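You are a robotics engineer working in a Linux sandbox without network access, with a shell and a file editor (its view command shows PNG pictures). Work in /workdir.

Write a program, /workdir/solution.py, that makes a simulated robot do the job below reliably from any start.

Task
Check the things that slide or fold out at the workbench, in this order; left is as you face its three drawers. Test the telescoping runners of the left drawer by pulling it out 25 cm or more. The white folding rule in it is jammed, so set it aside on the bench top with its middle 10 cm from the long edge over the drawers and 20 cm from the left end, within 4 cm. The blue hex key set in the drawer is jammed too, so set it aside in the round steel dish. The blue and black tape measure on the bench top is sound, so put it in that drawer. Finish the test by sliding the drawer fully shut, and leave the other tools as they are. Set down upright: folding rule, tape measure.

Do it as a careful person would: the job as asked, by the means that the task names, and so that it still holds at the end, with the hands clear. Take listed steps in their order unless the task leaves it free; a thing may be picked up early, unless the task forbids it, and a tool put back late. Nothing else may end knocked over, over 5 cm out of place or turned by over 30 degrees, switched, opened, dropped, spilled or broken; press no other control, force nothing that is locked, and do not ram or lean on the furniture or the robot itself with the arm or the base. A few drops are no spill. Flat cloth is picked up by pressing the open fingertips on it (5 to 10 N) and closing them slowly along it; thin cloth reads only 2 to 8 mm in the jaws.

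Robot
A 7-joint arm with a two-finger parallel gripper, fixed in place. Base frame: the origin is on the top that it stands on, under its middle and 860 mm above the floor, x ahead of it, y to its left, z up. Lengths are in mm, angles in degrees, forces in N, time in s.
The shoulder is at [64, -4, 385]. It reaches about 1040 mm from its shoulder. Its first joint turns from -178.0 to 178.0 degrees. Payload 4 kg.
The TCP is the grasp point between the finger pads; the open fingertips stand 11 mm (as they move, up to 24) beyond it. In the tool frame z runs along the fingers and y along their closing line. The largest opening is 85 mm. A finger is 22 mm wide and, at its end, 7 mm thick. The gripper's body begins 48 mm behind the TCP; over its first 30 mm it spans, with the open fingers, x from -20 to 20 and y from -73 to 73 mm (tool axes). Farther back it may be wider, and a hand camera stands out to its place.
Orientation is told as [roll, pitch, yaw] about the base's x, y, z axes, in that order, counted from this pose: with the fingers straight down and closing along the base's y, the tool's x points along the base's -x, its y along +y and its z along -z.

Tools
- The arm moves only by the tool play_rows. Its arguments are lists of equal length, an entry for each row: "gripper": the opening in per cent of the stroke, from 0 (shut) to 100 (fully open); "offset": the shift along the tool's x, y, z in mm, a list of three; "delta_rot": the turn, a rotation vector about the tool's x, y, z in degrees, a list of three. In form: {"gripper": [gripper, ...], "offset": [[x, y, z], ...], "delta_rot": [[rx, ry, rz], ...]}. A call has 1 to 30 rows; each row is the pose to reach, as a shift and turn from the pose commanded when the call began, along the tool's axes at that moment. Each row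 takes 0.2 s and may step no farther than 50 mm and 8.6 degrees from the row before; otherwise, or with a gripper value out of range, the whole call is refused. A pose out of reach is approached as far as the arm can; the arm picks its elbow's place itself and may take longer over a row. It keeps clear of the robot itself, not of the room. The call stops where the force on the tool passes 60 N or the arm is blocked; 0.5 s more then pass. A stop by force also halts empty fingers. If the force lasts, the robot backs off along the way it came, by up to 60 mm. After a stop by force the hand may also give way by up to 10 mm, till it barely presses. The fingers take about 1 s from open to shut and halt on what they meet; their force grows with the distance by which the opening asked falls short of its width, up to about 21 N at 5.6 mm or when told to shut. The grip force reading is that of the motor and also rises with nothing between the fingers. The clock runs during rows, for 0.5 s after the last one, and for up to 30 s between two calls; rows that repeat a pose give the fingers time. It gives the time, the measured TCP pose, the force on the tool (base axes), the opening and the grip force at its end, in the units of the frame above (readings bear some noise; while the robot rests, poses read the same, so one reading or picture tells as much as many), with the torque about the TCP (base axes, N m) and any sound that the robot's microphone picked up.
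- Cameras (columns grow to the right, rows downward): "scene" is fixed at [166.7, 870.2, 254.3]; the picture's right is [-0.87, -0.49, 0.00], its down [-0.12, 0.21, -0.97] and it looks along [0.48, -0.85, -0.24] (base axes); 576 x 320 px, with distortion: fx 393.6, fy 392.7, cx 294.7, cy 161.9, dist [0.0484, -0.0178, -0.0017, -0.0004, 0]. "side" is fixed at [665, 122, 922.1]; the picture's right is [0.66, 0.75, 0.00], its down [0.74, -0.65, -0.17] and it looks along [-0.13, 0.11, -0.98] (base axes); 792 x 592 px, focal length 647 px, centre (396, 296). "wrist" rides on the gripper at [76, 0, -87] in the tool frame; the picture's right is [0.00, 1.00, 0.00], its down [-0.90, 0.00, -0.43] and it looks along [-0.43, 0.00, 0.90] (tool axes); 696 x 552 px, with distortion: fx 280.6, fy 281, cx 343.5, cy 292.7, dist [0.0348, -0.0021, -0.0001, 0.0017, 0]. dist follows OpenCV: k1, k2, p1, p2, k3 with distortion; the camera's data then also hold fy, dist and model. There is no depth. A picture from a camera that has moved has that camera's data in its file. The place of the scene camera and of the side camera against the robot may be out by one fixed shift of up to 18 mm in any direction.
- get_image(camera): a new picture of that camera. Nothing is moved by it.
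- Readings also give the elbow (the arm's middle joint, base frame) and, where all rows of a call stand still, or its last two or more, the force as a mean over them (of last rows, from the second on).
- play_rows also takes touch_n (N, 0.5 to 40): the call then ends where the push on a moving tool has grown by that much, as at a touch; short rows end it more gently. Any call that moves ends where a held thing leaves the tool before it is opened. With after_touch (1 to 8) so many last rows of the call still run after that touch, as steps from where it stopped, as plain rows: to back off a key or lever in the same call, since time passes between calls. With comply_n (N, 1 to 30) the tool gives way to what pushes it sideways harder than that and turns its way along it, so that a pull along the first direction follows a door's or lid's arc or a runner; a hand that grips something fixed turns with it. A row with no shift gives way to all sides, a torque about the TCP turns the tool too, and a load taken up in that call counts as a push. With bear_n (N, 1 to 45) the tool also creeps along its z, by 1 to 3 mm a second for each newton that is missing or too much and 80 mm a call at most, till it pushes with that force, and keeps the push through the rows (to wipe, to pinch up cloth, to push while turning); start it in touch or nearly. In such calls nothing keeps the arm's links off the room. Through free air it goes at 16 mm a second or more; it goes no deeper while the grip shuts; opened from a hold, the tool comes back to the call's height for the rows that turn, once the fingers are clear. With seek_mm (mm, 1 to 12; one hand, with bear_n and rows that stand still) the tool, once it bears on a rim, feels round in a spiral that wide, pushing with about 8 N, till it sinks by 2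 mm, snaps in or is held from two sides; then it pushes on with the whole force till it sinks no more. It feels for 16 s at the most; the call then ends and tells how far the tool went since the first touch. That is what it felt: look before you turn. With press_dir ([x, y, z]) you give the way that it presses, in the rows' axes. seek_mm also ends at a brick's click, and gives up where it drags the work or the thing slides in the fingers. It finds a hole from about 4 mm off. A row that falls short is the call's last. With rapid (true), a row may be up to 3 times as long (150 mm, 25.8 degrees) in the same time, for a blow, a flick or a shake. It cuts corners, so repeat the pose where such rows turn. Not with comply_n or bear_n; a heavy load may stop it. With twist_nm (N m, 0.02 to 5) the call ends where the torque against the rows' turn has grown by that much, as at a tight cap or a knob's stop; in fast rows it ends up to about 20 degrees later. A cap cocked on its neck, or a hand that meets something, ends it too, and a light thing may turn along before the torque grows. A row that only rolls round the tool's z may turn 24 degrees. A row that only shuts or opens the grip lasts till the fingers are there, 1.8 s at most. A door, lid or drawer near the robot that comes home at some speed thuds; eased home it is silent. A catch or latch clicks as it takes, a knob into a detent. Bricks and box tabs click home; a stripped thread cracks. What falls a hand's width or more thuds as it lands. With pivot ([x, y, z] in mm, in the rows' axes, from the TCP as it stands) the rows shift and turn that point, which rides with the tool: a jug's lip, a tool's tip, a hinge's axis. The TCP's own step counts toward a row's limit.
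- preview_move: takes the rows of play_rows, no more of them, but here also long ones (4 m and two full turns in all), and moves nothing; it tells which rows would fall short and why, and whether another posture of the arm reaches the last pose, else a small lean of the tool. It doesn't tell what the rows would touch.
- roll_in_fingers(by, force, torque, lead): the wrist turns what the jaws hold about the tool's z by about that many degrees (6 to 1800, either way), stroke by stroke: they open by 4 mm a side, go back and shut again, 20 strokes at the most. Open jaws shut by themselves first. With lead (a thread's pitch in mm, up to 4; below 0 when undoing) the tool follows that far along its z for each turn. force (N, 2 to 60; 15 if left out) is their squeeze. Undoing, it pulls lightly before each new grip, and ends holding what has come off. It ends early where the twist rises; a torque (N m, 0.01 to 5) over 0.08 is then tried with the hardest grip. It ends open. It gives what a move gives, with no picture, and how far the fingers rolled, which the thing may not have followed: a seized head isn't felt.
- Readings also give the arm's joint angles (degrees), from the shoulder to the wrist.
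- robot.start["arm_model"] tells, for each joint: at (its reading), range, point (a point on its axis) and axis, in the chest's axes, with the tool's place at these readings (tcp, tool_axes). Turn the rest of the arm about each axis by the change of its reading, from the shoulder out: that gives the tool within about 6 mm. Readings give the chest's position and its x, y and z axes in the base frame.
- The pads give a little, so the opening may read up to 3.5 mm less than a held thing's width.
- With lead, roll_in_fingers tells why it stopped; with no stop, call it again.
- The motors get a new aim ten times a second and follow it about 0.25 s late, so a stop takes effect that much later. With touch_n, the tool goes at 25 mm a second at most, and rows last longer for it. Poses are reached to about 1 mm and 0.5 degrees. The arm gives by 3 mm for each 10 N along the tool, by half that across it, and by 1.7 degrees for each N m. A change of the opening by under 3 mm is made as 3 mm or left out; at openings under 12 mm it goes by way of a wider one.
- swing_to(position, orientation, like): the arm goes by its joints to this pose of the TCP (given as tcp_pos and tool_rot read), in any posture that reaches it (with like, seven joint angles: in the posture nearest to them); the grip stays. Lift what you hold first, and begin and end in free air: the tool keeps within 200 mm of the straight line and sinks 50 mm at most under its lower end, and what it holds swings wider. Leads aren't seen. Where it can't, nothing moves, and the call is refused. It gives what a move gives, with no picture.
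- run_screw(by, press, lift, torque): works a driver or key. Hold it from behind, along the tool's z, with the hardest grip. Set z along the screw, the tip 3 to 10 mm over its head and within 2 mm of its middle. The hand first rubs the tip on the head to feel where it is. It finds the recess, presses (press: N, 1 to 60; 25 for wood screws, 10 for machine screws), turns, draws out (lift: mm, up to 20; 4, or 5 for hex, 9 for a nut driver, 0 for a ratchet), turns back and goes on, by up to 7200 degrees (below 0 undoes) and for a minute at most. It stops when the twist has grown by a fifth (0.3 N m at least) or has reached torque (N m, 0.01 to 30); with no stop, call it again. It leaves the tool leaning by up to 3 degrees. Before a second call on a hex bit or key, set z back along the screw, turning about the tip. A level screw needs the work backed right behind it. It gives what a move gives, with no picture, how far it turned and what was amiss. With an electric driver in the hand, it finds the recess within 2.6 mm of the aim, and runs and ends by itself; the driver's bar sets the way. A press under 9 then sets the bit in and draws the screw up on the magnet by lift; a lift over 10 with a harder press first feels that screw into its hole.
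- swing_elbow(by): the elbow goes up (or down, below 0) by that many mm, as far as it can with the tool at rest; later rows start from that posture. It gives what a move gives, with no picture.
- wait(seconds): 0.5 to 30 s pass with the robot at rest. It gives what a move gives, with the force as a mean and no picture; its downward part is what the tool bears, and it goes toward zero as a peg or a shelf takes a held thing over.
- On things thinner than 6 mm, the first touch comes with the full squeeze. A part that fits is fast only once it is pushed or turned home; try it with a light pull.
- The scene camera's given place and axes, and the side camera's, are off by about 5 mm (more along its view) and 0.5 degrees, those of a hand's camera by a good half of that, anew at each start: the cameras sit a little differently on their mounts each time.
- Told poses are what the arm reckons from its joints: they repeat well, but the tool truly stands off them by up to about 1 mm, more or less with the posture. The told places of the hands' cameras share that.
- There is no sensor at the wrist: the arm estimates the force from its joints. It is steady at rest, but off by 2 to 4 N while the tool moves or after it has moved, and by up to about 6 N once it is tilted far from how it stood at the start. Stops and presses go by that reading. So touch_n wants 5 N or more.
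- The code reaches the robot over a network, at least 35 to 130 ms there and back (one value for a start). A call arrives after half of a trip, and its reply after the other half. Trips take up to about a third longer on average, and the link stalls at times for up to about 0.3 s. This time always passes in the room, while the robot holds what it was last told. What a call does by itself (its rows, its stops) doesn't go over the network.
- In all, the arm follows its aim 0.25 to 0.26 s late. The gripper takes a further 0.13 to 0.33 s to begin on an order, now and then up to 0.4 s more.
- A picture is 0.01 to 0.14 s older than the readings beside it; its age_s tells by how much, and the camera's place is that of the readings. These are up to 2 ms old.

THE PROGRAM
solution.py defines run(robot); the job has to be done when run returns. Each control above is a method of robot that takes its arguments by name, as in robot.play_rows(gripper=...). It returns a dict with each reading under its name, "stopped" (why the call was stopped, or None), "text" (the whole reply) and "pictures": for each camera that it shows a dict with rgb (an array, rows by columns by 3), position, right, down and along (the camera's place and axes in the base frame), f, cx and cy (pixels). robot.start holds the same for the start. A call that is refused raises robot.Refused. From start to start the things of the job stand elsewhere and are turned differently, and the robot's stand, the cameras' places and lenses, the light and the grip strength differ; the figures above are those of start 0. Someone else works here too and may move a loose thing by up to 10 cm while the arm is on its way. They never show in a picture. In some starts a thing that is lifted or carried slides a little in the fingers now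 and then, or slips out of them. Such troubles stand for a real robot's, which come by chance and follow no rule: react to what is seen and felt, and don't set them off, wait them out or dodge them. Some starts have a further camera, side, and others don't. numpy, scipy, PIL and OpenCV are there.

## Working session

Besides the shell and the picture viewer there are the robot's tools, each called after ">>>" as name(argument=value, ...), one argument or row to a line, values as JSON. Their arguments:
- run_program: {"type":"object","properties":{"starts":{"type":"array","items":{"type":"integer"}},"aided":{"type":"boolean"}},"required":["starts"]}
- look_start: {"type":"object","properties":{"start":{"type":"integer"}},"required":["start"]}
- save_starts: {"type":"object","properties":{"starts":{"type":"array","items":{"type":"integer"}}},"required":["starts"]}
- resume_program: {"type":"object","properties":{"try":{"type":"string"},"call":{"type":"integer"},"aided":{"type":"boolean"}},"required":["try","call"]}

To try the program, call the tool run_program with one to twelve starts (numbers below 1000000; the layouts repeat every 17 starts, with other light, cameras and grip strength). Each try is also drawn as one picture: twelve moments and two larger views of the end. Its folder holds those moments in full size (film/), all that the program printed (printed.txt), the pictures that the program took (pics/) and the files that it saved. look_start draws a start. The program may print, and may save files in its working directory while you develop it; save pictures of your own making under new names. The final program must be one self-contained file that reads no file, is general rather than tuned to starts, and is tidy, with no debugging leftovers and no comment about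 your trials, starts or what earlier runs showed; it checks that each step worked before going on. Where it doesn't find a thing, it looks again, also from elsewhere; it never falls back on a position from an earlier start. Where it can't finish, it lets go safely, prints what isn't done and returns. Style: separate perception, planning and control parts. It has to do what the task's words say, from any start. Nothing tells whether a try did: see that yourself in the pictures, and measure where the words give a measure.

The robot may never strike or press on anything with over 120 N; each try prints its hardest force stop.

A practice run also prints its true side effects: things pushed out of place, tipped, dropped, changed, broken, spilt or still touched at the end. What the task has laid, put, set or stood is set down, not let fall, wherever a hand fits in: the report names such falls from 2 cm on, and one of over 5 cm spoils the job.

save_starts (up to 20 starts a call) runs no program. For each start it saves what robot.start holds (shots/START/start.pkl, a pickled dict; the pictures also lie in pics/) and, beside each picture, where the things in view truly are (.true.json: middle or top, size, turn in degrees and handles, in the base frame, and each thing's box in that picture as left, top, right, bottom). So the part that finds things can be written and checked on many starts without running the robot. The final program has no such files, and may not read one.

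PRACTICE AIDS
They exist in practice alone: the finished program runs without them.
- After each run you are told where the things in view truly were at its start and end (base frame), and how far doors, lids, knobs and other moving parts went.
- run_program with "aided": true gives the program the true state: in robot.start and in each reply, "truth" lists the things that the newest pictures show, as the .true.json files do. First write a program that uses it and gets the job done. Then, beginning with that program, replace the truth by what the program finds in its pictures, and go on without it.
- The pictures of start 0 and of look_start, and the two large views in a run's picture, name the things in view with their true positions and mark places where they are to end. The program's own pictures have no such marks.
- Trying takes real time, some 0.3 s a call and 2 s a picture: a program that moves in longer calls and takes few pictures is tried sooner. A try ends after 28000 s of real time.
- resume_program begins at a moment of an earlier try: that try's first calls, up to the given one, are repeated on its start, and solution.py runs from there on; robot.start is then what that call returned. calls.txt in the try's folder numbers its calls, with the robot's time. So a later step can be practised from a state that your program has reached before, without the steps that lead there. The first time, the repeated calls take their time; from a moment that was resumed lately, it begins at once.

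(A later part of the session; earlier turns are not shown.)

```bash
cd /workdir; ls; ls dev src; cat dev/s4.py; cat src/5_control.py
```

```text
__pycache__
dev
pics
runs
shots
solution.py
src
start0
view
dev:
aided.py
base.py
build.sh
cam.py
cfg.py
ed.py
hi.sh
hooks.py
inject.py
lg.sh
mont.py
off.py
s1.py
s2.py
s3.py
s4.py
scen.py
slips.py
sum.py
t1.py
t10.py
t11.py
t12.py
t13.py
t14.py
t2.py
t3.py
t4.py
t5.py
t6.py
t7.py
t8.py
t9.py

src:
0_head.py
1_view.py
2_bench.py
3_things.py
4_plan.py
5_control.py
6_job.py
def _run(robot):
    job=make_job(robot,[970,140,0],0.,[630,167.3,-108.2],296); arm=job.arm; arm.aim=0
    p=arm.pose; poses=[Pose(p.tcp,hand(0,15,0)),Pose(p.tcp,hand(0,15,90)),Pose(p.tcp-70*Z,hand(0,15,90))]
    for ps in (poses[:1],poses):
        sh,sp=zip(*[p.way_to(q) for q in ps])
        r=robot.r.preview_move(gripper=[0]*len(ps),offset=np.array(sh).tolist(),delta_rot=np.array(sp).tolist())
        print({k:v for k,v in r.items() if k!='pictures'})
    arm.move(*poses[:2]); print({k:v for k,v in arm.reading.items() if k in('text','stopped')}, list(arm.reading))
    arm.move(arm.pose.at_height(250)); print(arm.reading['tcp_pos'],arm.reading['joint angles'])
    arm.swing(poses[1].at_height(250),ELBOW_UP); print(arm.reading['text'])
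    print([(j['range']) for j in robot.start.get('arm_model',{}).get('joints',[])] if 'arm_model' in robot.start else '')

# ---------------------------------------------------------------------------------------------
# Control
# ---------------------------------------------------------------------------------------------

class Unfinished(Exception):
    """A step can't be done."""


class Slipped(Exception):
    """What the fingers held has left them."""


class Blocked(Exception):
    """A move met something that it should not have met."""


class Arm:
    """The robot's controls and readings, in the working frame."""
    AT_REST = np.diag([-1.0, 1, -1])
    ROW_TIME, MOST_ROWS = 0.2, 30

    def __init__(self, robot):
        self.robot, self.reading, self.frame = robot, robot.start, Frame()
        self.aim = FULLY_OPEN
        self.held_width = None

    @property
    def pose(self):
        axes = Rotation.from_euler('xyz', self.reading['tool_rot'], degrees=True).as_matrix() @ self.AT_REST
        return Pose(self.frame.from_base(self.reading['tcp_pos']), self.frame.axes.T @ axes)

    @property
    def opening(self):
        return self.reading['opening']

    def _play(self, shifts, spins, **options):
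        """Play rows; return why they were stopped, if they were."""
        grip = [100 * self.aim / FULLY_OPEN] * len(shifts)
        self.reading = self.robot.play_rows(gripper=grip, offset=shifts.tolist(), delta_rot=spins.tolist(), **options)
        stop = self.reading['stopped']
        if self.held_width and (self.opening < self.held_width / 3 or 'left the tool' in (stop or '')):
            self.held_width = None
            raise Slipped
        return stop

    def _line(self, goal, speed, **options):
        shift, spin = self.pose.way_to(goal)
        rows = int(max(np.linalg.norm(shift) / (speed * self.ROW_TIME), np.linalg.norm(spin) / 7)) + 1
        shares = np.arange(1, min(rows, self.MOST_ROWS) + 1) / rows
        stop = self._play(np.outer(shares, shift), np.outer(shares, spin), **options)
        return stop if stop or rows <= self.MOST_ROWS else self._line(goal, speed, **options)

    def move(self, *poses, speed=200, opening=None):
        """Go through the poses in straight lines, at that many mm a second."""
        if opening is not None:
            self.aim = opening
        for goal in poses:
            shift, spin = self.pose.way_to(goal)
            if np.linalg.norm(shift) > 2 or np.linalg.norm(spin) > 1 or opening is not None:
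                stop = self._line(goal, speed)
                if stop and np.linalg.norm(self.pose.tcp - goal.tcp) > 10:
                    raise Blocked(stop)

    def feel(self, goal, force, speed):
        """Go towards the pose until the push has grown by that force; return the distance that is left."""
        self._line(goal, speed, touch_n=force)
        return np.linalg.norm(self.pose.tcp - goal.tcp)

    def land(self, goal, speed):
        """Sink towards the pose until a light touch stops the tool twice at the same place."""
        left = np.inf
        for _ in range(6):
            before, left = left, self.feel(goal, force=6, speed=speed)
            if left < 3 or before - left < 2.5:
                return

    def swing(self, goal, like):
        angles = Rotation.from_matrix(self.frame.axes @ goal.tool @ self.AT_REST).as_euler('xyz', degrees=True)
        self.reading = self.robot.swing_to(position=self.frame.to_base(goal.tcp).tolist(),
                                           orientation=angles.tolist(), like=like)

    def open(self, opening):
        self.held_width, self.aim = None, opening
        self._play(np.zeros((1, 3)), np.zeros((1, 3)))

    def close_on(self, width, tolerance):
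        """Shut the fingers; return whether they hold something of that width."""
        self.open(0)
        if abs(self.opening - width) < tolerance:
            self.held_width = width
        return self.held_width is not None

    def look(self):
        picture = self.robot.get_image(camera='wrist')['pictures']['wrist']
        return View(picture, self.frame, self.pose, self.opening)
```

```bash
cd /workdir; cat src/4_plan.py; cat src/6_job.py
```

```text
# ---------------------------------------------------------------------------------------------
# Planning
# ---------------------------------------------------------------------------------------------

CAMERA = np.array([76.0, 0, -87])
SHOULDER = np.array([60.0, 0, 385])
WRIST_BEHIND_TCP, WRIST_REACH, MOST_TWIST = 310, 715, 125
FULLY_OPEN = 85.0
RULE_GOAL = np.array([-200.0, -100, 0])
DISH_FLOOR = 14
MOST_SLIDE = 30
OVERHANG = 72


def hand(roll=0.0, pitch=0.0, yaw=0.0):
    """Tool axes with the fingers down and the camera towards +x, then leant and turned.

    Roll leans the hand towards +y and pitch towards -x.  At a pitch of 25 the camera looks straight down.
    """
    return turn(Z, yaw) @ turn(X, -roll) @ turn(Y, -pitch) @ np.diag([1.0, -1, -1])


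def hand_spheres(opening):
    """Spheres (x, y, z, radius) in the tool frame that fill the fingers, the wrist and the camera."""
    spheres = [(0, 0, -z, 46) for z in range(110, 330, 30)]
    spheres += [(x, y, -82, 19) for x, y in product((-18, 18), (-22, 22))]
    spheres += [(70, y, -105, 26) for y in (-20, 20)]
    for (start, end, radius, breadth), side in product(finger_links(opening), (1, -1)):
        for (y, z), x in product(np.linspace(start, end, 4), (radius - breadth, breadth - radius)):
            spheres.append((x, side * y, z, radius))
    return np.array(spheres)


def clearance(spheres, poses, obstacles):
    """The least gap between the spheres, carried through the poses, and the obstacles."""
    centres = np.array([pose.world(spheres[:, :3]) for pose in poses])
    return min((box.distance(centres) - spheres[:, 3]).min() for box in obstacles)


@dataclass
class Drawer:
    """The drawer's build, told from the middle of its handle."""
    shut_handle: np.ndarray
    travel: float = 0.0
    FRONT_THICKNESS = 18
    HANDLE_THICKNESS = 10

    @property
    def handle(self):
        return self.shut_handle + Y * self.travel

    def walls(self):
        spans = [((-217, -57, -60), (217, -39, 58)), ((-217, -380, -60), (-203, -57, 56)),
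                 ((203, -380, -60), (217, -57, 56))]
        return [Box.between(self.handle + low, self.handle + high) for low, high in spans]

    def floor(self):
        low, high = self.handle + [-192, -355, -52], self.handle + [192, -65, -52]
        return Surface(DRAWER, low[:2], high[:2], low[2], (BENCH_TOP, *self.walls()))

    def by_handle(self, travel):
        """The grip on the handle, slanted so that the hand clears the bench's edge and the drawer's front."""
        roll = np.interp(travel, (0, 130), (47, 40))
        return Pose(self.shut_handle + [-28, travel, 0], hand(roll, 45)).back(3)

    def by_front(self, travel):
        """The grip on the upper edge of the front, for where the handle is too far out to reach."""
        return Pose(self.shut_handle + [-110, travel - 48, 58], hand(0, 15))


BENCH_TOP = Box.between((-1500, -750, -46), (0, 0, 0))


class Scene:
    """What is known of the workplace, and what the hand can do in it."""

    def __init__(self, frame):
        self.shoulder = frame.from_base(SHOULDER)
        self.drawer = None
        self.things = {}
        self.clutter = {}

    def surfaces(self, name):
        """Where the named thing may be lying."""
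        found = {BENCH: Surface(BENCH, np.array([-720.0, -350]), np.array([-10.0, -10]), 0.0)}
        if name != DISH and self.drawer and self.drawer.travel > 200:
            found[DRAWER] = self.drawer.floor()
        if name == KEYS and DISH in self.things:
            middle = self.things[DISH].foot[:2]
            found[DISH] = Surface(DISH, middle - 20, middle + 20, DISH_FLOOR)
        return found

    def obstacles(self, *but):
        parts = {name: [thing.box] for name, thing in self.things.items()}
        parts.update({BENCH: [BENCH_TOP], 'walls': self.drawer.walls() if self.drawer else [],
                      'clutter': [box for boxes in self.clutter.values() for box in boxes]})
        return [box for name, boxes in parts.items() if name not in but for box in boxes]

    def in_reach(self, pose):
        twist = pose.way_to(Pose(pose.tcp, hand(0, 15)))[1][2]
        return np.linalg.norm(pose.back(WRIST_BEHIND_TCP).tcp - self.shoulder) < WRIST_REACH and abs(twist) < MOST_TWIST

    def viewpoint(self, point, height):
        """A free pose from which the camera looks down on the point from about that height."""
        tcp = point + Z * height - 25 * X - hand(0, 25) @ CAMERA
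        for lift, pitch in product(range(0, 200, 20), (25, 35, 45)):
            pose = Pose(tcp + Z * lift, hand(0, pitch))
            if self.in_reach(pose) and clearance(hand_spheres(FULLY_OPEN), [pose], self.obstacles()) > 25:
                break
        return pose

    def lookouts(self, surfaces):
        """Viewpoints over the surfaces: first one for the whole of each, then closer ones."""
        surfaces = [surface for surface in surfaces if surface.name != DISH]
        poses = [self.viewpoint(surface.middle, 360) for surface in surfaces]
        for surface, (x, y) in product(surfaces, ((-1, 1), (-1, -1), (1, -1), (1, 1))):
            poses.append(self.viewpoint(surface.middle + np.append(surface.high - surface.low, 0) * [x, y, 0] / 4, 300))
        return poses

    def route(self, start, goal, grasp=None):
        """Up, across and down between two poses, no higher than the hand and its load need.

        A wide turn goes by way of the plain pose of the hand, so that the wrist never winds up.
        """
        spheres, gap = (grasp.spheres(), MOST_SLIDE) if grasp else (hand_spheres(FULLY_OPEN), 15)
        obstacles, lowest = self.obstacles(), max(start.tcp[2], goal.tcp[2])
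        stations = [start, goal]
        if np.linalg.norm(start.way_to(goal)[1]) > 100:
            stations.insert(1, Pose((start.tcp + goal.tcp) / 2, hand(0, 15)))
        for z in np.arange(lowest, max(lowest, 200) + 1, 5):
            way = [pose.at_height(z) for pose in stations]
            if all(clearance(spheres, a.path_to(b, 25), obstacles) >= gap for a, b in zip(way, way[1:])):
                break
        return way + [goal]


@dataclass(eq=False)
class Grasp:
    """A way to hold a thing: the hand's pitch and twist, and the grasp point, in the thing's own axes."""
    shape: Shape
    pitch: float
    offset: tuple
    opening: float
    twist: float = 0.0

    @property
    def width(self):
        return self.shape.size[0 if self.twist else 1]

    def pose(self, centre, yaw, roll=0.0):
        axes = turn(Z, yaw) @ turn(X, -roll)
        return Pose(centre + axes @ self.offset, axes @ hand(0, self.pitch, self.twist))

    def standing(self, foot, yaw):
        return self.pose(foot + Z * self.shape.size[2] / 2, yaw)

    def load(self):
        """Points of the held thing, in the tool frame."""
        pose = self.pose(np.zeros(3), 0)
        return (Box(np.zeros(3), self.shape.size).points((13, 2, 2)) - pose.tcp) @ pose.tool

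    def spheres(self, opening=None):
        """The hand together with the held thing."""
        load = self.load()
        return np.vstack([hand_spheres(opening or self.width), np.c_[load, np.zeros(len(load))]])


@dataclass(eq=False)
class Pick:
    thing: Thing
    grasp: Grasp
    yaw: float
    roll: float

    @property
    def pose(self):
        return self.grasp.pose(self.thing.box.centre, self.yaw, self.roll)

    @property
    def rights(self):
        """Whether it turns a lying thing upright."""
        return self.grasp.shape is not self.thing.shape


def grip_height(shape, tool):
    """How far above a thing's middle to grip it, so that the fingertips stay clear of its support."""
    tips = hand_spheres(shape.size[1])
    depth = -(tips[:, :3] @ tool[2] - tips[:, 3]).min()
    return max(depth + 7, 0.63 * shape.size[2]) - shape.size[2] / 2


def pick_options(thing):
    """Ways to take a thing from above, the plainest first."""
    shape, options = thing.shape, []
    rolls = (0, 2, -2, 4, -4, 6, -6, 9, -9, 12, -12, 16, -16, 20, -20, 25, -25, 30, -30, 35, -35)
    yaws = wrap(thing.yaw + np.arange(0, 360, 90 if shape.round else 180))
    for roll, pitch in product(rolls, (15, 5, 25, -5, 35, 45)):
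        above = grip_height(shape, hand(roll, pitch)) / np.cos(np.radians(roll))
        for yaw, share, spare in product(yaws, (0, 0.15, -0.15), (28, 16)):
            grasp = Grasp(shape, pitch, (share * shape.size[0], 0, above), min(shape.size[1] + spare, FULLY_OPEN))
            cost = abs(roll) + abs(pitch - 15) / 5 + abs(yaw) / 30 + 50 * abs(share) + (28 - spare) / 2
            options.append((cost, Pick(thing, grasp, yaw, roll)))
    return [pick for _, pick in sorted(options, key=lambda option: option[0])]


def righting_options(thing):
    """Ways to take a thing that lies on its side on the bench, so that it stands once the hand is level.

    The tape measure is taken by its two ends, the rule by the part that juts out over the bench's edge.
    """
    name, grasps = thing.shape.name, []
    if thing.shape.upright or thing.on != BENCH:
        return []
    upright = SHAPES[name][0]
    if name == TAPE and thing.foot[1] < -38:
        grasps = [Grasp(upright, pitch, (0, 9, 3), FULLY_OPEN, twist=90) for pitch in (-25, -35)]
    elif name == RULE and abs(wrap(thing.yaw + 90)) < 20:
        along = thing.foot[1] - OVERHANG / 2
        grasps = [Grasp(upright, pitch, (along, 0, grip_height(upright, hand(0, pitch))), 45)
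                  for pitch in (45, 50, 55) if -95 < along < 0]
    return [Pick(thing, grasp, thing.yaw, -90) for grasp in grasps]


def plan_pick(scene, options):
    """The first option that the arm reaches and that leaves room for the hand; None if there is none."""
    for least in (4, 1):
        for pick in options:
            pose, thing = pick.pose, pick.thing
            obstacles = scene.obstacles(thing.shape.name, *([DISH] if thing.on == DISH else []))
            approach = [pose.back(distance) for distance in (0, 15, 30, 50, 75, 100, 140)]
            if (scene.in_reach(pose) and scene.in_reach(approach[-1])
                    and clearance(hand_spheres(pick.grasp.opening), approach, obstacles) >= least):
                return pick
    return None


def plan_levelling(scene, pick):
    """Poses that lift the thing just off its support and level it where it has room to rise."""
    thing, grasp = pick.thing, pick.grasp
    obstacles, spheres = scene.obstacles(thing.on), grasp.spheres()
    lifted = pick.pose.shifted(6 * Z)
    shifts = sorted(product(range(-64, 65, 8), repeat=2), key=np.linalg.norm)
    for rise, shift in product((40, 80, 120) if pick.rights else (8, 40, 80, 120), shifts):
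        level = grasp.standing(thing.foot + [*shift, rise], pick.yaw)
        if (clearance(spheres, [level.shifted(Z * z) for z in range(0, 200, 20)], obstacles) >= 6
                and clearance(spheres, lifted.at_height(level.tcp[2]).path_to(level, 5), obstacles) >= 0):
            return [lifted, level] if rise == 8 else [lifted.at_height(level.tcp[2]), level]
    return [lifted.shifted(150 * Z), grasp.standing(thing.foot + 156 * Z, pick.yaw)]


def plan_spot(scene, grasp, on, spots, ideal, room):
    """Of the (foot, yaw) spots, the one nearest the ideal place with up to that much room; None if none is free."""
    obstacles, spheres = scene.obstacles(on), grasp.spheres(grasp.opening)
    best, least_cost = None, np.inf
    for foot, yaw in spots:
        pose = grasp.standing(foot, yaw)
        gap = clearance(spheres, [pose.shifted(Z * z) for z in range(0, 200, 40)], obstacles)
        cost = 0.2 * np.linalg.norm(foot - ideal) + 0.1 * abs(wrap(yaw + grasp.twist)) - min(gap, room)
        if gap > 3 and cost < least_cost and scene.in_reach(pose):
            best, least_cost = Thing(grasp.shape, foot, yaw, on), cost
    return best


def plan_staging(scene, pick):
    """A place at the bench's edge to lay a thing that lies on its side, turned so that it can be righted."""
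    shape = pick.thing.shape
    wanted = -90 if shape.name == RULE else 180
    yaw = np.clip(wrap(pick.yaw + wanted - pick.thing.yaw), -100, 100)
    feet = [np.array([x, OVERHANG - SHAPES[RULE][0].size[0] / 2, 0]) for x in range(-700, -100, 20)]
    spots = [(foot, yaw) for foot in feet if plan_pick(scene, righting_options(Thing(shape, foot, wanted, BENCH)))]
    return plan_spot(scene, pick.grasp, BENCH, spots, RULE_GOAL - 200 * X, room=30)


def plan_goal(scene, pick):
    """Where and how the held thing is to be set down; None if there is no room."""
    grasp, name = pick.grasp, pick.grasp.shape.name
    if name == KEYS:
        return Thing(grasp.shape, scene.things[DISH].foot + Z * DISH_FLOOR, 0, DISH)
    if not grasp.shape.upright:
        return plan_staging(scene, pick)
    if name == RULE:
        shifts = [shift for shift in product(range(-21, 22, 7), repeat=2) if np.linalg.norm(shift) < 23]
        spots = [(RULE_GOAL + [*shift, 0], yaw) for shift, yaw in product(shifts, (0, 15, -15, 30, -30, 45, -45))]
        return plan_spot(scene, grasp, BENCH, spots, RULE_GOAL, room=15)
    floor = scene.drawer.floor()
    spots = list(product(floor.grid(20).reshape(-1, 3), np.array([0, 90, -90]) - grasp.twist))
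    return plan_spot(scene, grasp, DRAWER, spots, floor.middle, room=45)


def at_goal(thing):
    name = thing.shape.name
    if name == RULE:
        return thing.shape.upright and np.linalg.norm(thing.foot - RULE_GOAL) < 32
    return thing.on == DISH if name == KEYS else thing.shape.upright and thing.on == DRAWER


# ---------------------------------------------------------------------------------------------
# The job
# ---------------------------------------------------------------------------------------------

SURVEY = [((560, 70, 330), 35), ((700, -10, 300), 35), ((640, 110, 380), 45), ((520, 10, 400), 35)]
ELBOW_UP = [10, 20, 0, 90, 0, 50, 0]
TEST_TRAVEL, HANDLE_TRAVEL, PUSHED_IN = 305, 170, 130
TRIES = 12


class Job:
    def __init__(self, robot):
        self.arm = Arm(robot)
        self.scene = None
        self.grasp = None
        self.shut_views = None
        self.dropped = set()
        self.undone = {}

    # Getting about and looking

    def travel(self, goal, opening=FULLY_OPEN):
        """Take the hand, and what it holds, over everything that is in the way."""
        *way, goal = self.scene.route(self.arm.pose, goal, self.grasp)
        speed = 110 if self.grasp else 200
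        self.arm.move(*way, speed=speed)
        self.arm.move(goal, speed=speed, opening=None if self.grasp or self.arm.aim == opening else opening)

    def look(self, but=None):
        """A view with the held thing and all known things but one left out."""
        things = self.scene.things
        shown = {but, DISH} if but == KEYS else {but, KEYS} if but == DISH else {but}
        bodies = [thing.box.grown(5).points() for name, thing in things.items() if name not in shown]
        if self.grasp:
            bodies.append(self.arm.pose.world(self.grasp.load() * 1.1))
        return self.arm.look().without(bodies)

    def sight(self, name, near=None):
        """Look for a thing from here, anywhere or only near where it was, and note it if it is seen."""
        surfaces = self.scene.surfaces(name)
        surfaces = [surfaces[near.on].around(near.foot, 120)] if near else surfaces.values()
        thing = find_thing(self.look(name), name, surfaces)
        if thing:
            self.scene.things[name] = thing
        return thing

    def inspect(self, thing):
        """Look at a thing from straight above the place where it is thought to be."""
        self.travel(self.scene.viewpoint(thing.foot, 260))
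        return self.sight(thing.shape.name, near=thing)

    def locate(self, name, first=BENCH, hint=None):
        """Find a thing: where it was last seen, around the hint, and then from more and more places."""
        known = self.scene.things.get(name)
        thing = known and self.inspect(known)
        if thing and (thing.matches(known) or self.inspect(thing)):
            return self.scene.things[name]
        surfaces = sorted(self.scene.surfaces(name).values(), key=lambda surface: surface.name != first)
        poses = [] if hint is None else [self.scene.viewpoint(hint, 300)]
        for pose in poses + self.scene.lookouts(surfaces):
            self.travel(pose)
            thing = self.sight(name)
            if thing and self.inspect(thing):
                return self.scene.things[name]
        self.scene.things.pop(name, None)
        raise Unfinished(f'the {name} was not found')

    def orient(self, thing):
        """A thing on its side, with the yaw that tells where its top is, if that can be seen."""
        if thing.shape.name == TAPE:
            self.travel(self.scene.viewpoint(thing.foot, 220))
            return replace(thing, yaw=tape_yaw(self.look(TAPE), thing))
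        if thing.shape.name == RULE and thing.on == BENCH and abs(thing.yaw) > 60:
            self.travel(Pose(thing.foot + [-110, 0, 80], hand(0, 60)))
            facing = replace(thing, yaw=thing.yaw % 180 - 180)
            return facing if print_contrast(self.look(RULE), facing) > 0.004 else replace(thing, yaw=facing.yaw + 180)
        return thing

    def survey(self, on, names):
        """Note the named things and the clutter on a surface, as far as they show from above its middle."""
        surface = self.scene.surfaces(None)[on]
        self.travel(self.scene.viewpoint(surface.middle, 360))
        view = self.arm.look()
        for name in names:
            self.scene.things.pop(name, None)
        for name in (*names, None):
            rest = view.without(thing.box.grown(6).points() for thing in self.scene.things.values())
            if name is None:
                self.scene.clutter[on] = find_clutter(rest, surface)
            elif thing := find_thing(rest, name, [surface]):
                self.scene.things[name] = thing

    # The bench and the drawer

    def find_bench(self):
        arm, views = self.arm, []
        arm.move(arm.pose.at_height(max(arm.pose.tcp[2], 300)), opening=FULLY_OPEN)
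        for tcp, pitch in SURVEY:
            pose = Pose(np.array(tcp, float), hand(0, pitch))
            if views:
                arm.move(pose)
            else:
                arm.swing(pose, ELBOW_UP)
            views.append(arm.look())
            frame = find_bench(views[-2:]) if len(views) > 1 else None
            if frame:
                arm.frame, self.scene = frame, Scene(frame)
                return
        raise Unfinished('the corner of the bench was not found')

    def view_handle(self, x):
        """Look at the drawer fronts around x from two sides; return the handle seen there, or None."""
        self.travel(Pose(np.array([x - 40, 150, 120]), hand(20, 30)))
        views = []
        for tcp, roll, pitch in (((x - 90, 130, -10), 42, 40), ((x - 110, 140, -70), 70, 45)):
            self.arm.move(Pose(np.array(tcp, float), hand(roll, pitch)))
            views.append(self.arm.look())
        return find_handle(views)

    def find_drawer(self):
        for x in (-340, -280, -420):
            handle = self.view_handle(x)
            if handle is not None:
                self.scene.drawer, self.shut_views = Drawer(handle), x
                return
        raise Unfinished('the handle of the left drawer was not found')

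    def slide_drawer(self, by_handle, travel):
        """Grip the drawer by its handle or its front, slide it to that travel and let go."""
        arm, drawer = self.arm, self.scene.drawer
        grip, width = ((drawer.by_handle, drawer.HANDLE_THICKNESS) if by_handle
                       else (drawer.by_front, drawer.FRONT_THICKNESS))
        start, opening = grip(drawer.travel), width + 28
        if by_handle and arm.pose.tcp[2] < 0 and drawer.travel < 20:
            arm.move(start.back(90), opening=opening)
        else:
            self.travel(start.back(90), opening)
        arm.move(start.back(35))
        try:
            if arm.feel(start, force=10, speed=50) < 8 and arm.close_on(width, tolerance=4):
                try:
                    arm.move(grip(max(travel, 10)), speed=75)
                    if travel == 0:
                        arm.feel(grip(-14), force=12, speed=5)
                finally:
                    drawer.travel = max(arm.pose.tcp[1] - grip(0).tcp[1], 0)
        except (Slipped, Blocked):
            pass
        arm.open(opening)
        arm.move(arm.pose.back(80), speed=100)

    def open_drawer(self):
        self.find_drawer()
        drawer = self.scene.drawer
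        for _ in range(5):
            if drawer.travel < PUSHED_IN - 10:
                self.slide_drawer(True, HANDLE_TRAVEL)
            else:
                self.slide_drawer(False, TEST_TRAVEL)
            if drawer.travel > TEST_TRAVEL - 25:
                return
        raise Unfinished(f'the drawer came out only {drawer.travel:.0f} mm')

    def shut_drawer(self):
        drawer = self.scene.drawer
        self.scene.clutter.pop(DRAWER, None)
        self.scene.things = {name: thing for name, thing in self.scene.things.items() if thing.on != DRAWER}
        for _ in range(5):
            if drawer.travel > HANDLE_TRAVEL:
                self.slide_drawer(False, PUSHED_IN)
                continue
            self.slide_drawer(True, 0)
            if drawer.travel < 15:
                handle = self.view_handle(self.shut_views)
                if handle is not None:
                    drawer.travel = max(handle[1] - drawer.shut_handle[1], 0)
                if drawer.travel < 2.5:
                    return
        raise Unfinished(f'the drawer stands open by {drawer.travel:.0f} mm')

    # Picking up and setting down

    def take(self, thing):
        """Close in on a thing, checking on the way that it is still there; return the pick, or None."""
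        arm, name = self.arm, thing.shape.name
        pick = plan_pick(self.scene, righting_options(thing)) or plan_pick(self.scene, pick_options(thing))
        if pick is None:
            raise Unfinished(f'there is no room to grip the {name}')
        opening = pick.grasp.opening
        self.travel(pick.pose.back(140), opening)
        arm.move(pick.pose.back(60), speed=120)
        if pick.rights or thing.matches(self.sight(name, near=thing)):
            if arm.feel(pick.pose, force=8, speed=50) < 4 and arm.close_on(pick.grasp.width - 1, tolerance=7):
                self.grasp = pick.grasp
                del self.scene.things[name]
                return pick
            arm.open(opening)
        arm.move(arm.pose.back(100), speed=100)
        return None

    def set_down(self, spot):
        """Lower the held thing until it bears on its support, let go and back away."""
        grasp = self.grasp
        goal = grasp.standing(spot.foot, spot.yaw)
        self.arm.move(goal.shifted(MOST_SLIDE * Z), speed=90)
        self.arm.land(goal.shifted(-16 * Z), speed=14)
        self.let_go()
        self.scene.things[grasp.shape.name] = spot

    def let_go(self):
        self.arm.open(self.grasp.opening)
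        self.grasp = None
        self.arm.move(self.arm.pose.back(50), speed=80)

    def carry(self, pick):
        """Bring the held thing to its goal, looking once more there before it is lowered."""
        name, scene, grasp = pick.grasp.shape.name, self.scene, pick.grasp
        self.arm.move(*plan_levelling(scene, pick), speed=40)
        for _ in range(4):
            spot = plan_goal(scene, pick)
            if spot is None:
                raise Unfinished(f'there is no room to set the {name} down')
            goal = grasp.standing(spot.foot, spot.yaw).shifted(MOST_SLIDE * Z)
            self.arm.move(*scene.route(self.arm.pose, goal, grasp)[:-1], speed=110)
            if name != KEYS or scene.things[DISH].matches(self.sight(DISH, near=scene.things[DISH])):
                self.set_down(spot)
                return
            self.locate(DISH)
        raise Unfinished(f'the {name} could not be set down')

    def bring(self, name, first):
        """Take a thing to its goal and see that it stands there; start over if it gets away."""
        hint = None
        for _ in range(TRIES):
            try:
                if name == KEYS:
                    self.locate(DISH)
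                thing = self.locate(name, first, hint)
                if at_goal(thing) and name not in self.dropped:
                    return
                pick = self.take(thing if thing.shape.upright else self.orient(thing))
                if pick:
                    self.carry(pick)
                    self.dropped.discard(name)
            except Slipped:
                self.grasp = None
                self.dropped.add(name)
                self.arm.open(FULLY_OPEN / 2)
                tcp = self.arm.pose.tcp
                first = DRAWER if tcp[1] > 0 else BENCH
                hint = np.append(tcp[:2], self.scene.surfaces(name)[first].z)
        raise Unfinished(f'the {name} did not stay in the fingers or in its place')

    def make_safe(self):
        """Set down whatever is held right where it is, and lift the hand clear."""
        arm = self.arm
        try:
            if self.grasp:
                arm.land(arm.pose.shifted(-400 * Z), speed=25)
                self.let_go()
        except Slipped:
            self.grasp = None
        arm.move(arm.pose.at_height(max(arm.pose.tcp[2], 200)), speed=100)

    # The steps

    def test_runners(self):
        self.find_bench()
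        self.survey(BENCH, (DISH, TAPE))
        self.open_drawer()
        self.survey(DRAWER, (RULE, KEYS))

    def set_rule_aside(self):
        self.bring(RULE, DRAWER)

    def put_keys_in_dish(self):
        self.bring(KEYS, DRAWER)

    def put_tape_in_drawer(self):
        if TAPE not in self.scene.things or self.scene.things[TAPE].on != DRAWER:
            self.survey(DRAWER, ())
        self.bring(TAPE, BENCH)

    def attempt(self, step, what):
        """Do a step and note whether it worked; where it did not, leave the hand empty and clear."""
        try:
            step()
            self.undone.pop(what, None)
        except (Unfinished, Blocked, self.arm.robot.Refused) as trouble:
            self.undone[what] = trouble
            self.make_safe()
        return what not in self.undone


def run(robot):
    job = Job(robot)
    if job.attempt(job.test_runners, 'pulling out the left drawer, and all that follows'):
        # The second round finds the things in their places, or mends what has changed meanwhile.
        for _ in range(2):
            job.attempt(job.set_rule_aside, 'setting the folding rule aside')
            job.attempt(job.put_keys_in_dish, 'putting the hex key set in the dish')
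            job.attempt(job.put_tape_in_drawer, 'putting the tape measure in the drawer')
        job.attempt(job.shut_drawer, 'shutting the drawer')
    job.make_safe()
    for what, trouble in job.undone.items():
        print(f'Not done: {what} ({trouble}).')
```

>>> resume_program(
  try="018_start22",
  call=94,
  aided=true,
)

```text
start 22: the program crashed; ended at 165 s after 6 calls; force stops 0; side effects: folding rule tipped; folding rule is still touched; picture: runs/019_start22/film.png
truly, at the start (base frame, mm): left bench drawer middle [630.0, -66.0, -130.0], slid to 0.0 (shut 0.0, open 330.0); steel parts dish middle [520.0, 0.0, 21.0], turned 180.0 degrees; tape measure middle [680.0, -80.0, 33.0], turned 180.0 degrees; perch foot with nails middle [760.0, -280.0, 34.0], turned -90.0 degrees; right nail middle [738.0, -362.0, 82.0], slid to 0.0 (shut 0.0, open 24.0); marking pencil middle [481.0, -300.0, 4.0], turned 176.0 degrees; left nail middle [782.0, -362.0, 82.0], slid to 0.0 (shut 0.0, open 24.0); cordless drill middle [604.0, -430.0, 96.0], turned -172.0 degrees; perch foot with screws middle [890.0, -280.0, 34.0], turned -90.0 degrees; short perch rail middle [260.0, -185.0, 19.0], turned -179.0 degrees; sanding block middle [270.0, -335.0, 15.0], turned 174.0 degrees
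truly, at the end (base frame, mm): left bench drawer middle [630.0, 234.0, -130.0], slid to 300.2 (shut 0.0, open 330.0); folding rule middle [655.0, 97.0, 150.0], turned -130.0 degrees; hex key set middle [500.0, 335.0, -147.0], turned 180.0 degrees; steel parts dish middle [520.0, 0.0, 21.0], turned 180.0 degrees; tape measure middle [680.0, -80.0, 33.0], turned 180.0 degrees; left drawer of the workbench top [630.0, 245.0, -161.0], turned 180.0 degrees; pliers middle [719.0, 228.0, -153.0], turned 180.0 degrees; perch foot with nails middle [760.0, -280.0, 34.0], turned -90.0 degrees
truly, parts that move: left bench drawer slides from 0 (shut) to 330 (open) mm: 0 at the start, 0 to 300.2 on the way, 300.2 at the end; right nail slides from 0 (shut) to 24 (open) mm: 0 at the start, 0 to 0 on the way, 0 at the end; left nail slides from 0 (shut) to 24 (open) mm: 0 at the start, 0 to 0 on the way, 0 at the end
630.0, 245.0, -161.0], 'size': [396.0, 310.0], 'yaw': 180.0}, {'name': 'perch foot with nails', 'centre': [760.0, -280.0, 34.0], 'size': [280.0, 89.0, 68.0], 'yaw': -90.0, 'tilt': 0, 'foot_top_z': [0.0, 68.0]}, {'name': 'marking pencil', 'centre': [481.0, -300.0, 4.0], 'size': [168.0, 14.0, 8.0], 'yaw': 176.0, 'tilt': 0, 'foot_top_z': [0.0, 8.0]}]}
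{'stopped': None, 'text': "time_s: 163.9\ntcp_pos: [654.3, 94.8, 106.3]\ntool_rot: [-0.3, 14.8, -130.4]\nft_force: [-0.9, 1.4, -0.4]\nmoment: [-0.24, -0.03, -0.18]\nopening: 33.9\ngrasp_force: 24.0\njoint angles: [-30.0, 88.8, -89.6, 83.8, -90.5, -75.0, 175.7]\nelbow: [418.1, -220.0, 400.0]\nout of reach, approached as far as the arm can: row 8 (row 8: joint 7 at its end (1 is at the shoulder); short by 0.0 mm and 6.0 degrees)\njoints allow a turn about the tool's z of: [350.0, 0.0]\nchest position: [0.0, -0.0, 384.9]\nchest axes: [[1.0, -0.0001, 0.0], [0.0001, 1.0, 0.0], [0.0, 0.0, 1.0]]"} ['stopped', 'text', 'time_s', 'tcp_pos', 'tool_rot', 'ft_force', 'moment', 'opening', 'grasp_force', 'joint angles', 'elbow', 'out of reach, approached as far as the arm can', "joints allow a turn about the tool's z of", 'chest position', 'chest axes', 'truth', 'pictures']
[652.9, 95.3, 178.0] [-28.5, 88.5, -102.6, 82.7, -88.6, -87.9, 175.4]
slips 0 pics 0 []
Traceback (most recent call last):
  File "solution.py", line 1248, in run
    try: _run(_Spy(robot))
         ~~~~^^^^^^^^^^^^^
  File "solution.py", line 1270, in _run
    arm.swing(poses[1].at_height(250),ELBOW_UP); print(arm.reading['text'])
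    ~~~~~~~~~^^^^^^^^^^^^^^^^^^^^^^^^^^^^^^^^^^
  File "solution.py", line 868, in swing
    self.reading = self.robot.swing_to(position=self.frame.to_base(goal.tcp).tolist(),
                   ~~~~~~~~~~~~~~~~~~~^^^^^^^^^^^^^^^^^^^^^^^^^^^^^^^^^^^^^^^^^^^^^^^^
  File "solution.py", line 1211, in call
    l=f(**kw); s.note(l)
Refused: it found no way there; nothing moved
```

```bash
cd /workdir; cat src/0_head.py src/1_view.py src/2_bench.py
```

```text
"""Test the left drawer of the workbench and sort the folding rule, hex key set and tape measure.

The file has four parts: perception, planning, control, and the job that uses them.
Lengths are in mm, angles in degrees.  Once the bench is found, all places are told in its frame:
the origin is the front left corner of the top, x runs along the front edge towards the left end,
y points out the way the drawers open, and z is up.
"""
from copy import copy
from dataclasses import dataclass, field, replace
from itertools import product

import cv2
import numpy as np
from scipy.spatial.transform import Rotation

X, Y, Z = np.eye(3)

RULE, KEYS, TAPE, DISH = 'folding rule', 'hex key set', 'tape measure', 'steel dish'
BENCH, DRAWER = 'bench', 'drawer'
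HANDLE_LENGTH = 120


def turn(axis, degrees):
    """Rotation matrix about a unit axis."""
    return Rotation.from_rotvec(np.asarray(axis) * degrees, degrees=True).as_matrix()


def wrap(degrees, period=360):
    """The same direction, as near to zero as its period allows."""
    return (degrees + period / 2) % period - period / 2


@dataclass(eq=False)
class Box:
    """An upright box, turned by yaw about its vertical axis, or the cylinder within it."""
    centre: np.ndarray
    size: np.ndarray
    yaw: float = 0.0
    round: bool = False

    @classmethod
    def between(cls, low, high):
        low, high = np.array(low, float), np.array(high, float)
        return cls((low + high) / 2, high - low)

    def grown(self, margin):
        return replace(self, size=self.size + 2 * margin)

    def points(self, counts=(2, 2, 2)):
        """A grid of points that spans it."""
        unit = np.array(list(product(*(np.linspace(-0.5, 0.5, n) for n in counts))))
        if self.round:
            unit = np.array([turn(Z, angle) @ [0.5, 0, z] for angle in range(0, 360, 20) for z in (-0.5, 0.5)])
        return (unit * self.size) @ turn(Z, self.yaw).T + self.centre

    def local(self, points):
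        return (points - self.centre) @ turn(Z, self.yaw)

    def distance(self, points):
        """Distance of each point from the surface; below zero inside."""
        local = np.abs(self.local(points))
        if self.round:
            local = local * Z + np.linalg.norm(local[..., :2], axis=-1, keepdims=True) * X
        over = local - self.size / 2
        return np.linalg.norm(np.maximum(over, 0), axis=-1) + np.minimum(over.max(axis=-1), 0)

    def hides(self, eye, points):
        """Whether the box stands between the eye and each point."""
        start = self.local(eye)
        way = self.local(points) - start + 1e-9
        near, far = (-self.size / 2 - start) / way, (self.size / 2 - start) / way
        enter, leave = np.minimum(near, far).max(axis=-1), np.maximum(near, far).min(axis=-1)
        return (enter < leave) & (enter < 1) & (leave > 0)


@dataclass
class Frame:
    """An upright frame, given by its origin and yaw in the robot's base frame."""
    origin: np.ndarray = field(default_factory=lambda: np.zeros(3))
    yaw: float = 0.0

    @property
    def axes(self):
        return turn(Z, self.yaw)

    def from_base(self, point):
        return (np.asarray(point, float) - self.origin) @ self.axes

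    def to_base(self, point):
        return self.axes @ point + self.origin


@dataclass(eq=False)
class Pose:
    """The grasp point and, as columns, the tool's axes."""
    tcp: np.ndarray
    tool: np.ndarray

    def world(self, points):
        return points @ self.tool.T + self.tcp

    def shifted(self, shift):
        return Pose(self.tcp + shift, self.tool)

    def back(self, distance):
        return self.shifted(-distance * self.tool[:, 2])

    def at_height(self, z):
        return self.shifted(Z * (z - self.tcp[2]))

    def way_to(self, other):
        """Shift and rotation vector to another pose, along this pose's tool axes."""
        spin = Rotation.from_matrix(self.tool.T @ other.tool).as_rotvec(degrees=True)
        return self.tool.T @ (other.tcp - self.tcp), spin

    def path_to(self, other, count):
        shift, spin = self.way_to(other)
        return [Pose(self.world(shift * share), self.tool @ turn(spin, share)) for share in np.linspace(0, 1, count)]


def finger_links(opening):
    """The links of one finger as (start, end, radius, half breadth), in the tool's y-z plane."""
    half = opening / 2
    angle = np.arccos((half - 5.7) / 57.5) - np.arctan2(44, 37)
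    sin, cos = np.sin(angle), np.cos(angle)
    reach = 37 * sin + 44 * cos - 44
    knuckle = (30.6 + 31.5 * cos + 4.1 * sin, -83.5 + 31.5 * sin - 4.1 * cos)
    heel, joint = (half + 25.5, reach - 40), (half + 7.5, reach - 33.5)
    return [((half + 3.5, reach + 7.5), (half + 3.5, reach - 23), 3.5, 11),
            ((half + 8, reach - 8), (half + 12, reach - 26), 4, 11),
            (joint, heel, 7, 13.5), (heel, knuckle, 7, 13.5), (knuckle, (30.6, -83.5), 7, 13.5),
            (joint, (13.2, -77.5), 6, 19.5)]


# ---------------------------------------------------------------------------------------------
# Perception
# ---------------------------------------------------------------------------------------------

def hand_parts(opening):
    """The corners of the palm and of each finger link, in the tool frame."""
    parts = [list(product((-37, 37), (-42, 42), (-62, -85)))]
    for (start, end, radius, breadth), side in product(finger_links(opening), (1, -1)):
        pad = (-radius - 1, radius + 1)
        parts.append([(x, side * (y + dy), z + dz) for (y, z), x, dy, dz
                      in product((start, end), (-breadth - 1, breadth + 1), pad, pad)])
    return [np.array(part) for part in parts]


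class View:
    """A picture of the wrist camera, with the colour measures that tell tools from wood."""

    def __init__(self, picture, frame, pose, opening):
        self.eye = frame.from_base(picture['position'])
        self.axes = np.array([picture[k] for k in ('right', 'down', 'along')]) @ frame.axes
        self.focal = np.array([picture['f'], picture.get('fy', picture['f'])])
        self.middle = np.array([picture['cx'], picture['cy']])
        self.dist = picture.get('dist', [0] * 5)
        red, green, blue = cv2.split(cv2.GaussianBlur(np.float32(picture['rgb']), (0, 0), 0.8))
        self.warm = (red - blue) / (red + blue + 12)
        self.ruddy = (red - green) / (red + green + 12)
        self.cool = -self.warm
        self.blue = np.maximum(self.cool - 0.08, 0)
        self.white = 0.15 * np.log(np.minimum(red, blue) + 12) - self.warm
        self.clear = np.ones_like(self.warm)
        for corners in hand_parts(opening):
            self._cover(pose.world(corners))
        self.clear = cv2.erode(self.clear, np.ones((7, 7)))

    def _cover(self, corners):
        outline = np.int32(np.clip(self.pixels(corners, distort=False), -4000, 4000))
        cv2.fillConvexPoly(self.clear, cv2.convexHull(outline), 0)

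    def without(self, bodies):
        """The same view with the outlines of these bodies (each a set of points) left out."""
        view = copy(self)
        view.clear = self.clear.copy()
        for points in bodies:
            if np.all((points - self.eye) @ self.axes[2] > 0):
                view._cover(points)
        return view

    def pixels(self, points, distort=True):
        seen = (points - self.eye) @ self.axes.T
        flat = seen[..., :2] / np.maximum(seen[..., 2:], 1)
        if distort:
            k1, k2, p1, p2, k3 = self.dist
            x, y = np.moveaxis(np.clip(flat, -2, 2), -1, 0)
            r2 = x * x + y * y
            gain = 1 + r2 * (k1 + r2 * (k2 + r2 * k3))
            flat = np.stack([x * gain + 2 * p1 * x * y + p2 * (r2 + 2 * x * x),
                             y * gain + 2 * p2 * x * y + p1 * (r2 + 2 * y * y)], axis=-1)
        return flat * self.focal + self.middle

    def sample(self, layer, points, blockers=()):
        """Values of a layer at a 2-D array of points; NaN where the point is not in sight."""
        where = np.float32(self.pixels(points))
        values, clear = (cv2.remap(image, where, None, cv2.INTER_LINEAR) for image in (layer, self.clear))
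        hidden = clear < 0.99
        for box in blockers:
            hidden |= box.hides(self.eye, points)
        values[hidden] = np.nan
        return values


def mean_seen(values, axis=None, share=0.3, default=0.0):
    """Mean of the values in sight, or the default where fewer than that share are."""
    seen = np.isfinite(values)
    mean = np.where(seen, values, 0).sum(axis) / np.maximum(seen.sum(axis), 1)
    return np.where(seen.mean(axis) >= share, mean, default)


def median_seen(image):
    """Median of each layer of an image over the points in sight."""
    values = image.reshape(image.shape[0] * image.shape[1], -1)
    values = values[np.isfinite(values[:, 0])]
    return np.median(values, axis=0) if len(values) else np.float32(np.nan)


def edge_scores(views, origin, along, outward, spans, offsets):
    """How well each line on the bench plane parts warm wood (inside) from the floor in all views."""
    points = origin + spans[:, None, None] * along + offsets[None, :, None] * outward
    steps = []
    for view in views:
        warm = view.sample(view.warm, points)
        for depth in (4, 24):
            mean = cv2.blur(np.nan_to_num(warm), (depth, 1))
            mean[cv2.dilate(np.uint8(np.isnan(warm)), np.ones((1, depth))) > 0] = np.nan
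            step = np.full_like(mean, np.nan)
            step[:, depth // 2:-depth // 2] = mean[:, :-depth] - mean[:, depth:]
            steps.append(step)
    agreed = mean_seen(np.clip(np.min(steps, axis=0), -0.1, 0.1), axis=0, share=0.25)
    sharp = sum(mean_seen(np.clip(step, -0.2, 0.2), axis=0, share=0.25) for step in steps[::2])
    return agreed, sharp


def outer_edge(views, origin, yaws, spans, offsets):
    """Yaw and offset of the outermost line that all views agree on, or None."""
    scores = [edge_scores(views, origin, turn(Z, yaw) @ X, turn(Z, yaw) @ Y, spans, offsets) for yaw in yaws]
    agreed, sharp = np.moveaxis(np.array(scores), 1, 0)
    rows, columns = np.nonzero(agreed > max(0.02, 0.6 * agreed.max()))
    if not len(rows):
        return None
    outer = offsets[columns] > offsets[columns].max() - 20
    best = np.argmax(np.where(outer, sharp[rows, columns], -1))
    return yaws[rows[best]], offsets[columns[best]] - 0.5


def find_bench(views):
    """The frame of the bench, from views taken at different places above it; None if not seen."""
    below = np.mean([view.eye for view in views], axis=0) * [1, 1, 0]
    spans = np.arange(-250, 300, 8.0)
    front = outer_edge(views, below, np.arange(-12, 12.1, 0.5), spans, np.arange(-100, 320.0))
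    if front is None:
        return None
    below = below + turn(Z, front[0]) @ Y * front[1]
    front = outer_edge(views, below, front[0] + np.arange(-1, 1.01, 0.1), spans, np.arange(-40, 40.0))
    if front is None:
        return None
    yaw = front[0]
    below = below + turn(Z, yaw) @ Y * front[1]
    end = outer_edge(views, below, [yaw - 90], np.arange(10, 250, 4.0), np.arange(-100, 650.0))
    if end is None:
        return None
    return Frame(below + turn(Z, yaw) @ X * end[1], yaw)


def bar_scores(views, xs, ys, zs):
    """For each place, how much a steel bar along x there stands out from the wood, per view."""
    points = np.stack(np.broadcast_arrays(xs[None, None, :], ys[:, None, None], zs[None, :, None]), axis=-1)
    points = points.reshape(-1, len(xs), 3)
    scores = []
    for view in views:
        across = np.cross(X, points[:, :1] - view.eye)
        across /= np.linalg.norm(across, axis=-1, keepdims=True)
        left, *bar, right = (view.sample(view.warm, points + across * side) for side in (-9, -2.5, 0, 2.5, 9))
        scores.append(np.minimum(left, right) - np.mean(bar, axis=0))
    return np.nan_to_num(np.clip(scores, -0.3, 0.3)).reshape(len(views), len(ys), len(zs), len(xs))


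def find_handle(views):
    """The middle of the bar handle nearest to the left end of the bench; None if not seen."""
    xs, ys, zs = np.arange(-760, -60, 5.0), np.arange(0, 60, 2.0), np.arange(-220, -60, 2.0)
    scores = bar_scores(views, xs, ys, zs)
    span = int(HANDLE_LENGTH / 5)
    score = np.min([cv2.blur(s.reshape(-1, len(xs)), (span, 1)).reshape(s.shape) for s in scores], axis=0)
    if score.max() < 0.03:
        return None
    good = np.argwhere(score > 0.7 * score.max())
    good = good[xs[good[:, 2]] > xs[good[:, 2]].max() - HANDLE_LENGTH]
    j, k, i = good[np.argmax(score[tuple(good.T)])]
    xs, ys, zs = xs[i] + np.arange(-100, 100.0), ys[j] + np.arange(-8, 8, 0.5), zs[k] + np.arange(-8, 8, 0.5)
    scores = bar_scores(views, xs, ys, zs).sum(axis=0)
    score = cv2.blur(scores.reshape(-1, len(xs)), (HANDLE_LENGTH, 1)).reshape(scores.shape)
    weight = np.maximum(score - 0.9 * score.max(), 0)
    j, k, i = (np.tensordot(weight, np.indices(weight.shape), axes=([0, 1, 2], [1, 2, 3])) / weight.sum())
    return np.array([xs[0] + i, ys[0] + j / 2, zs[0] + k / 2])
```

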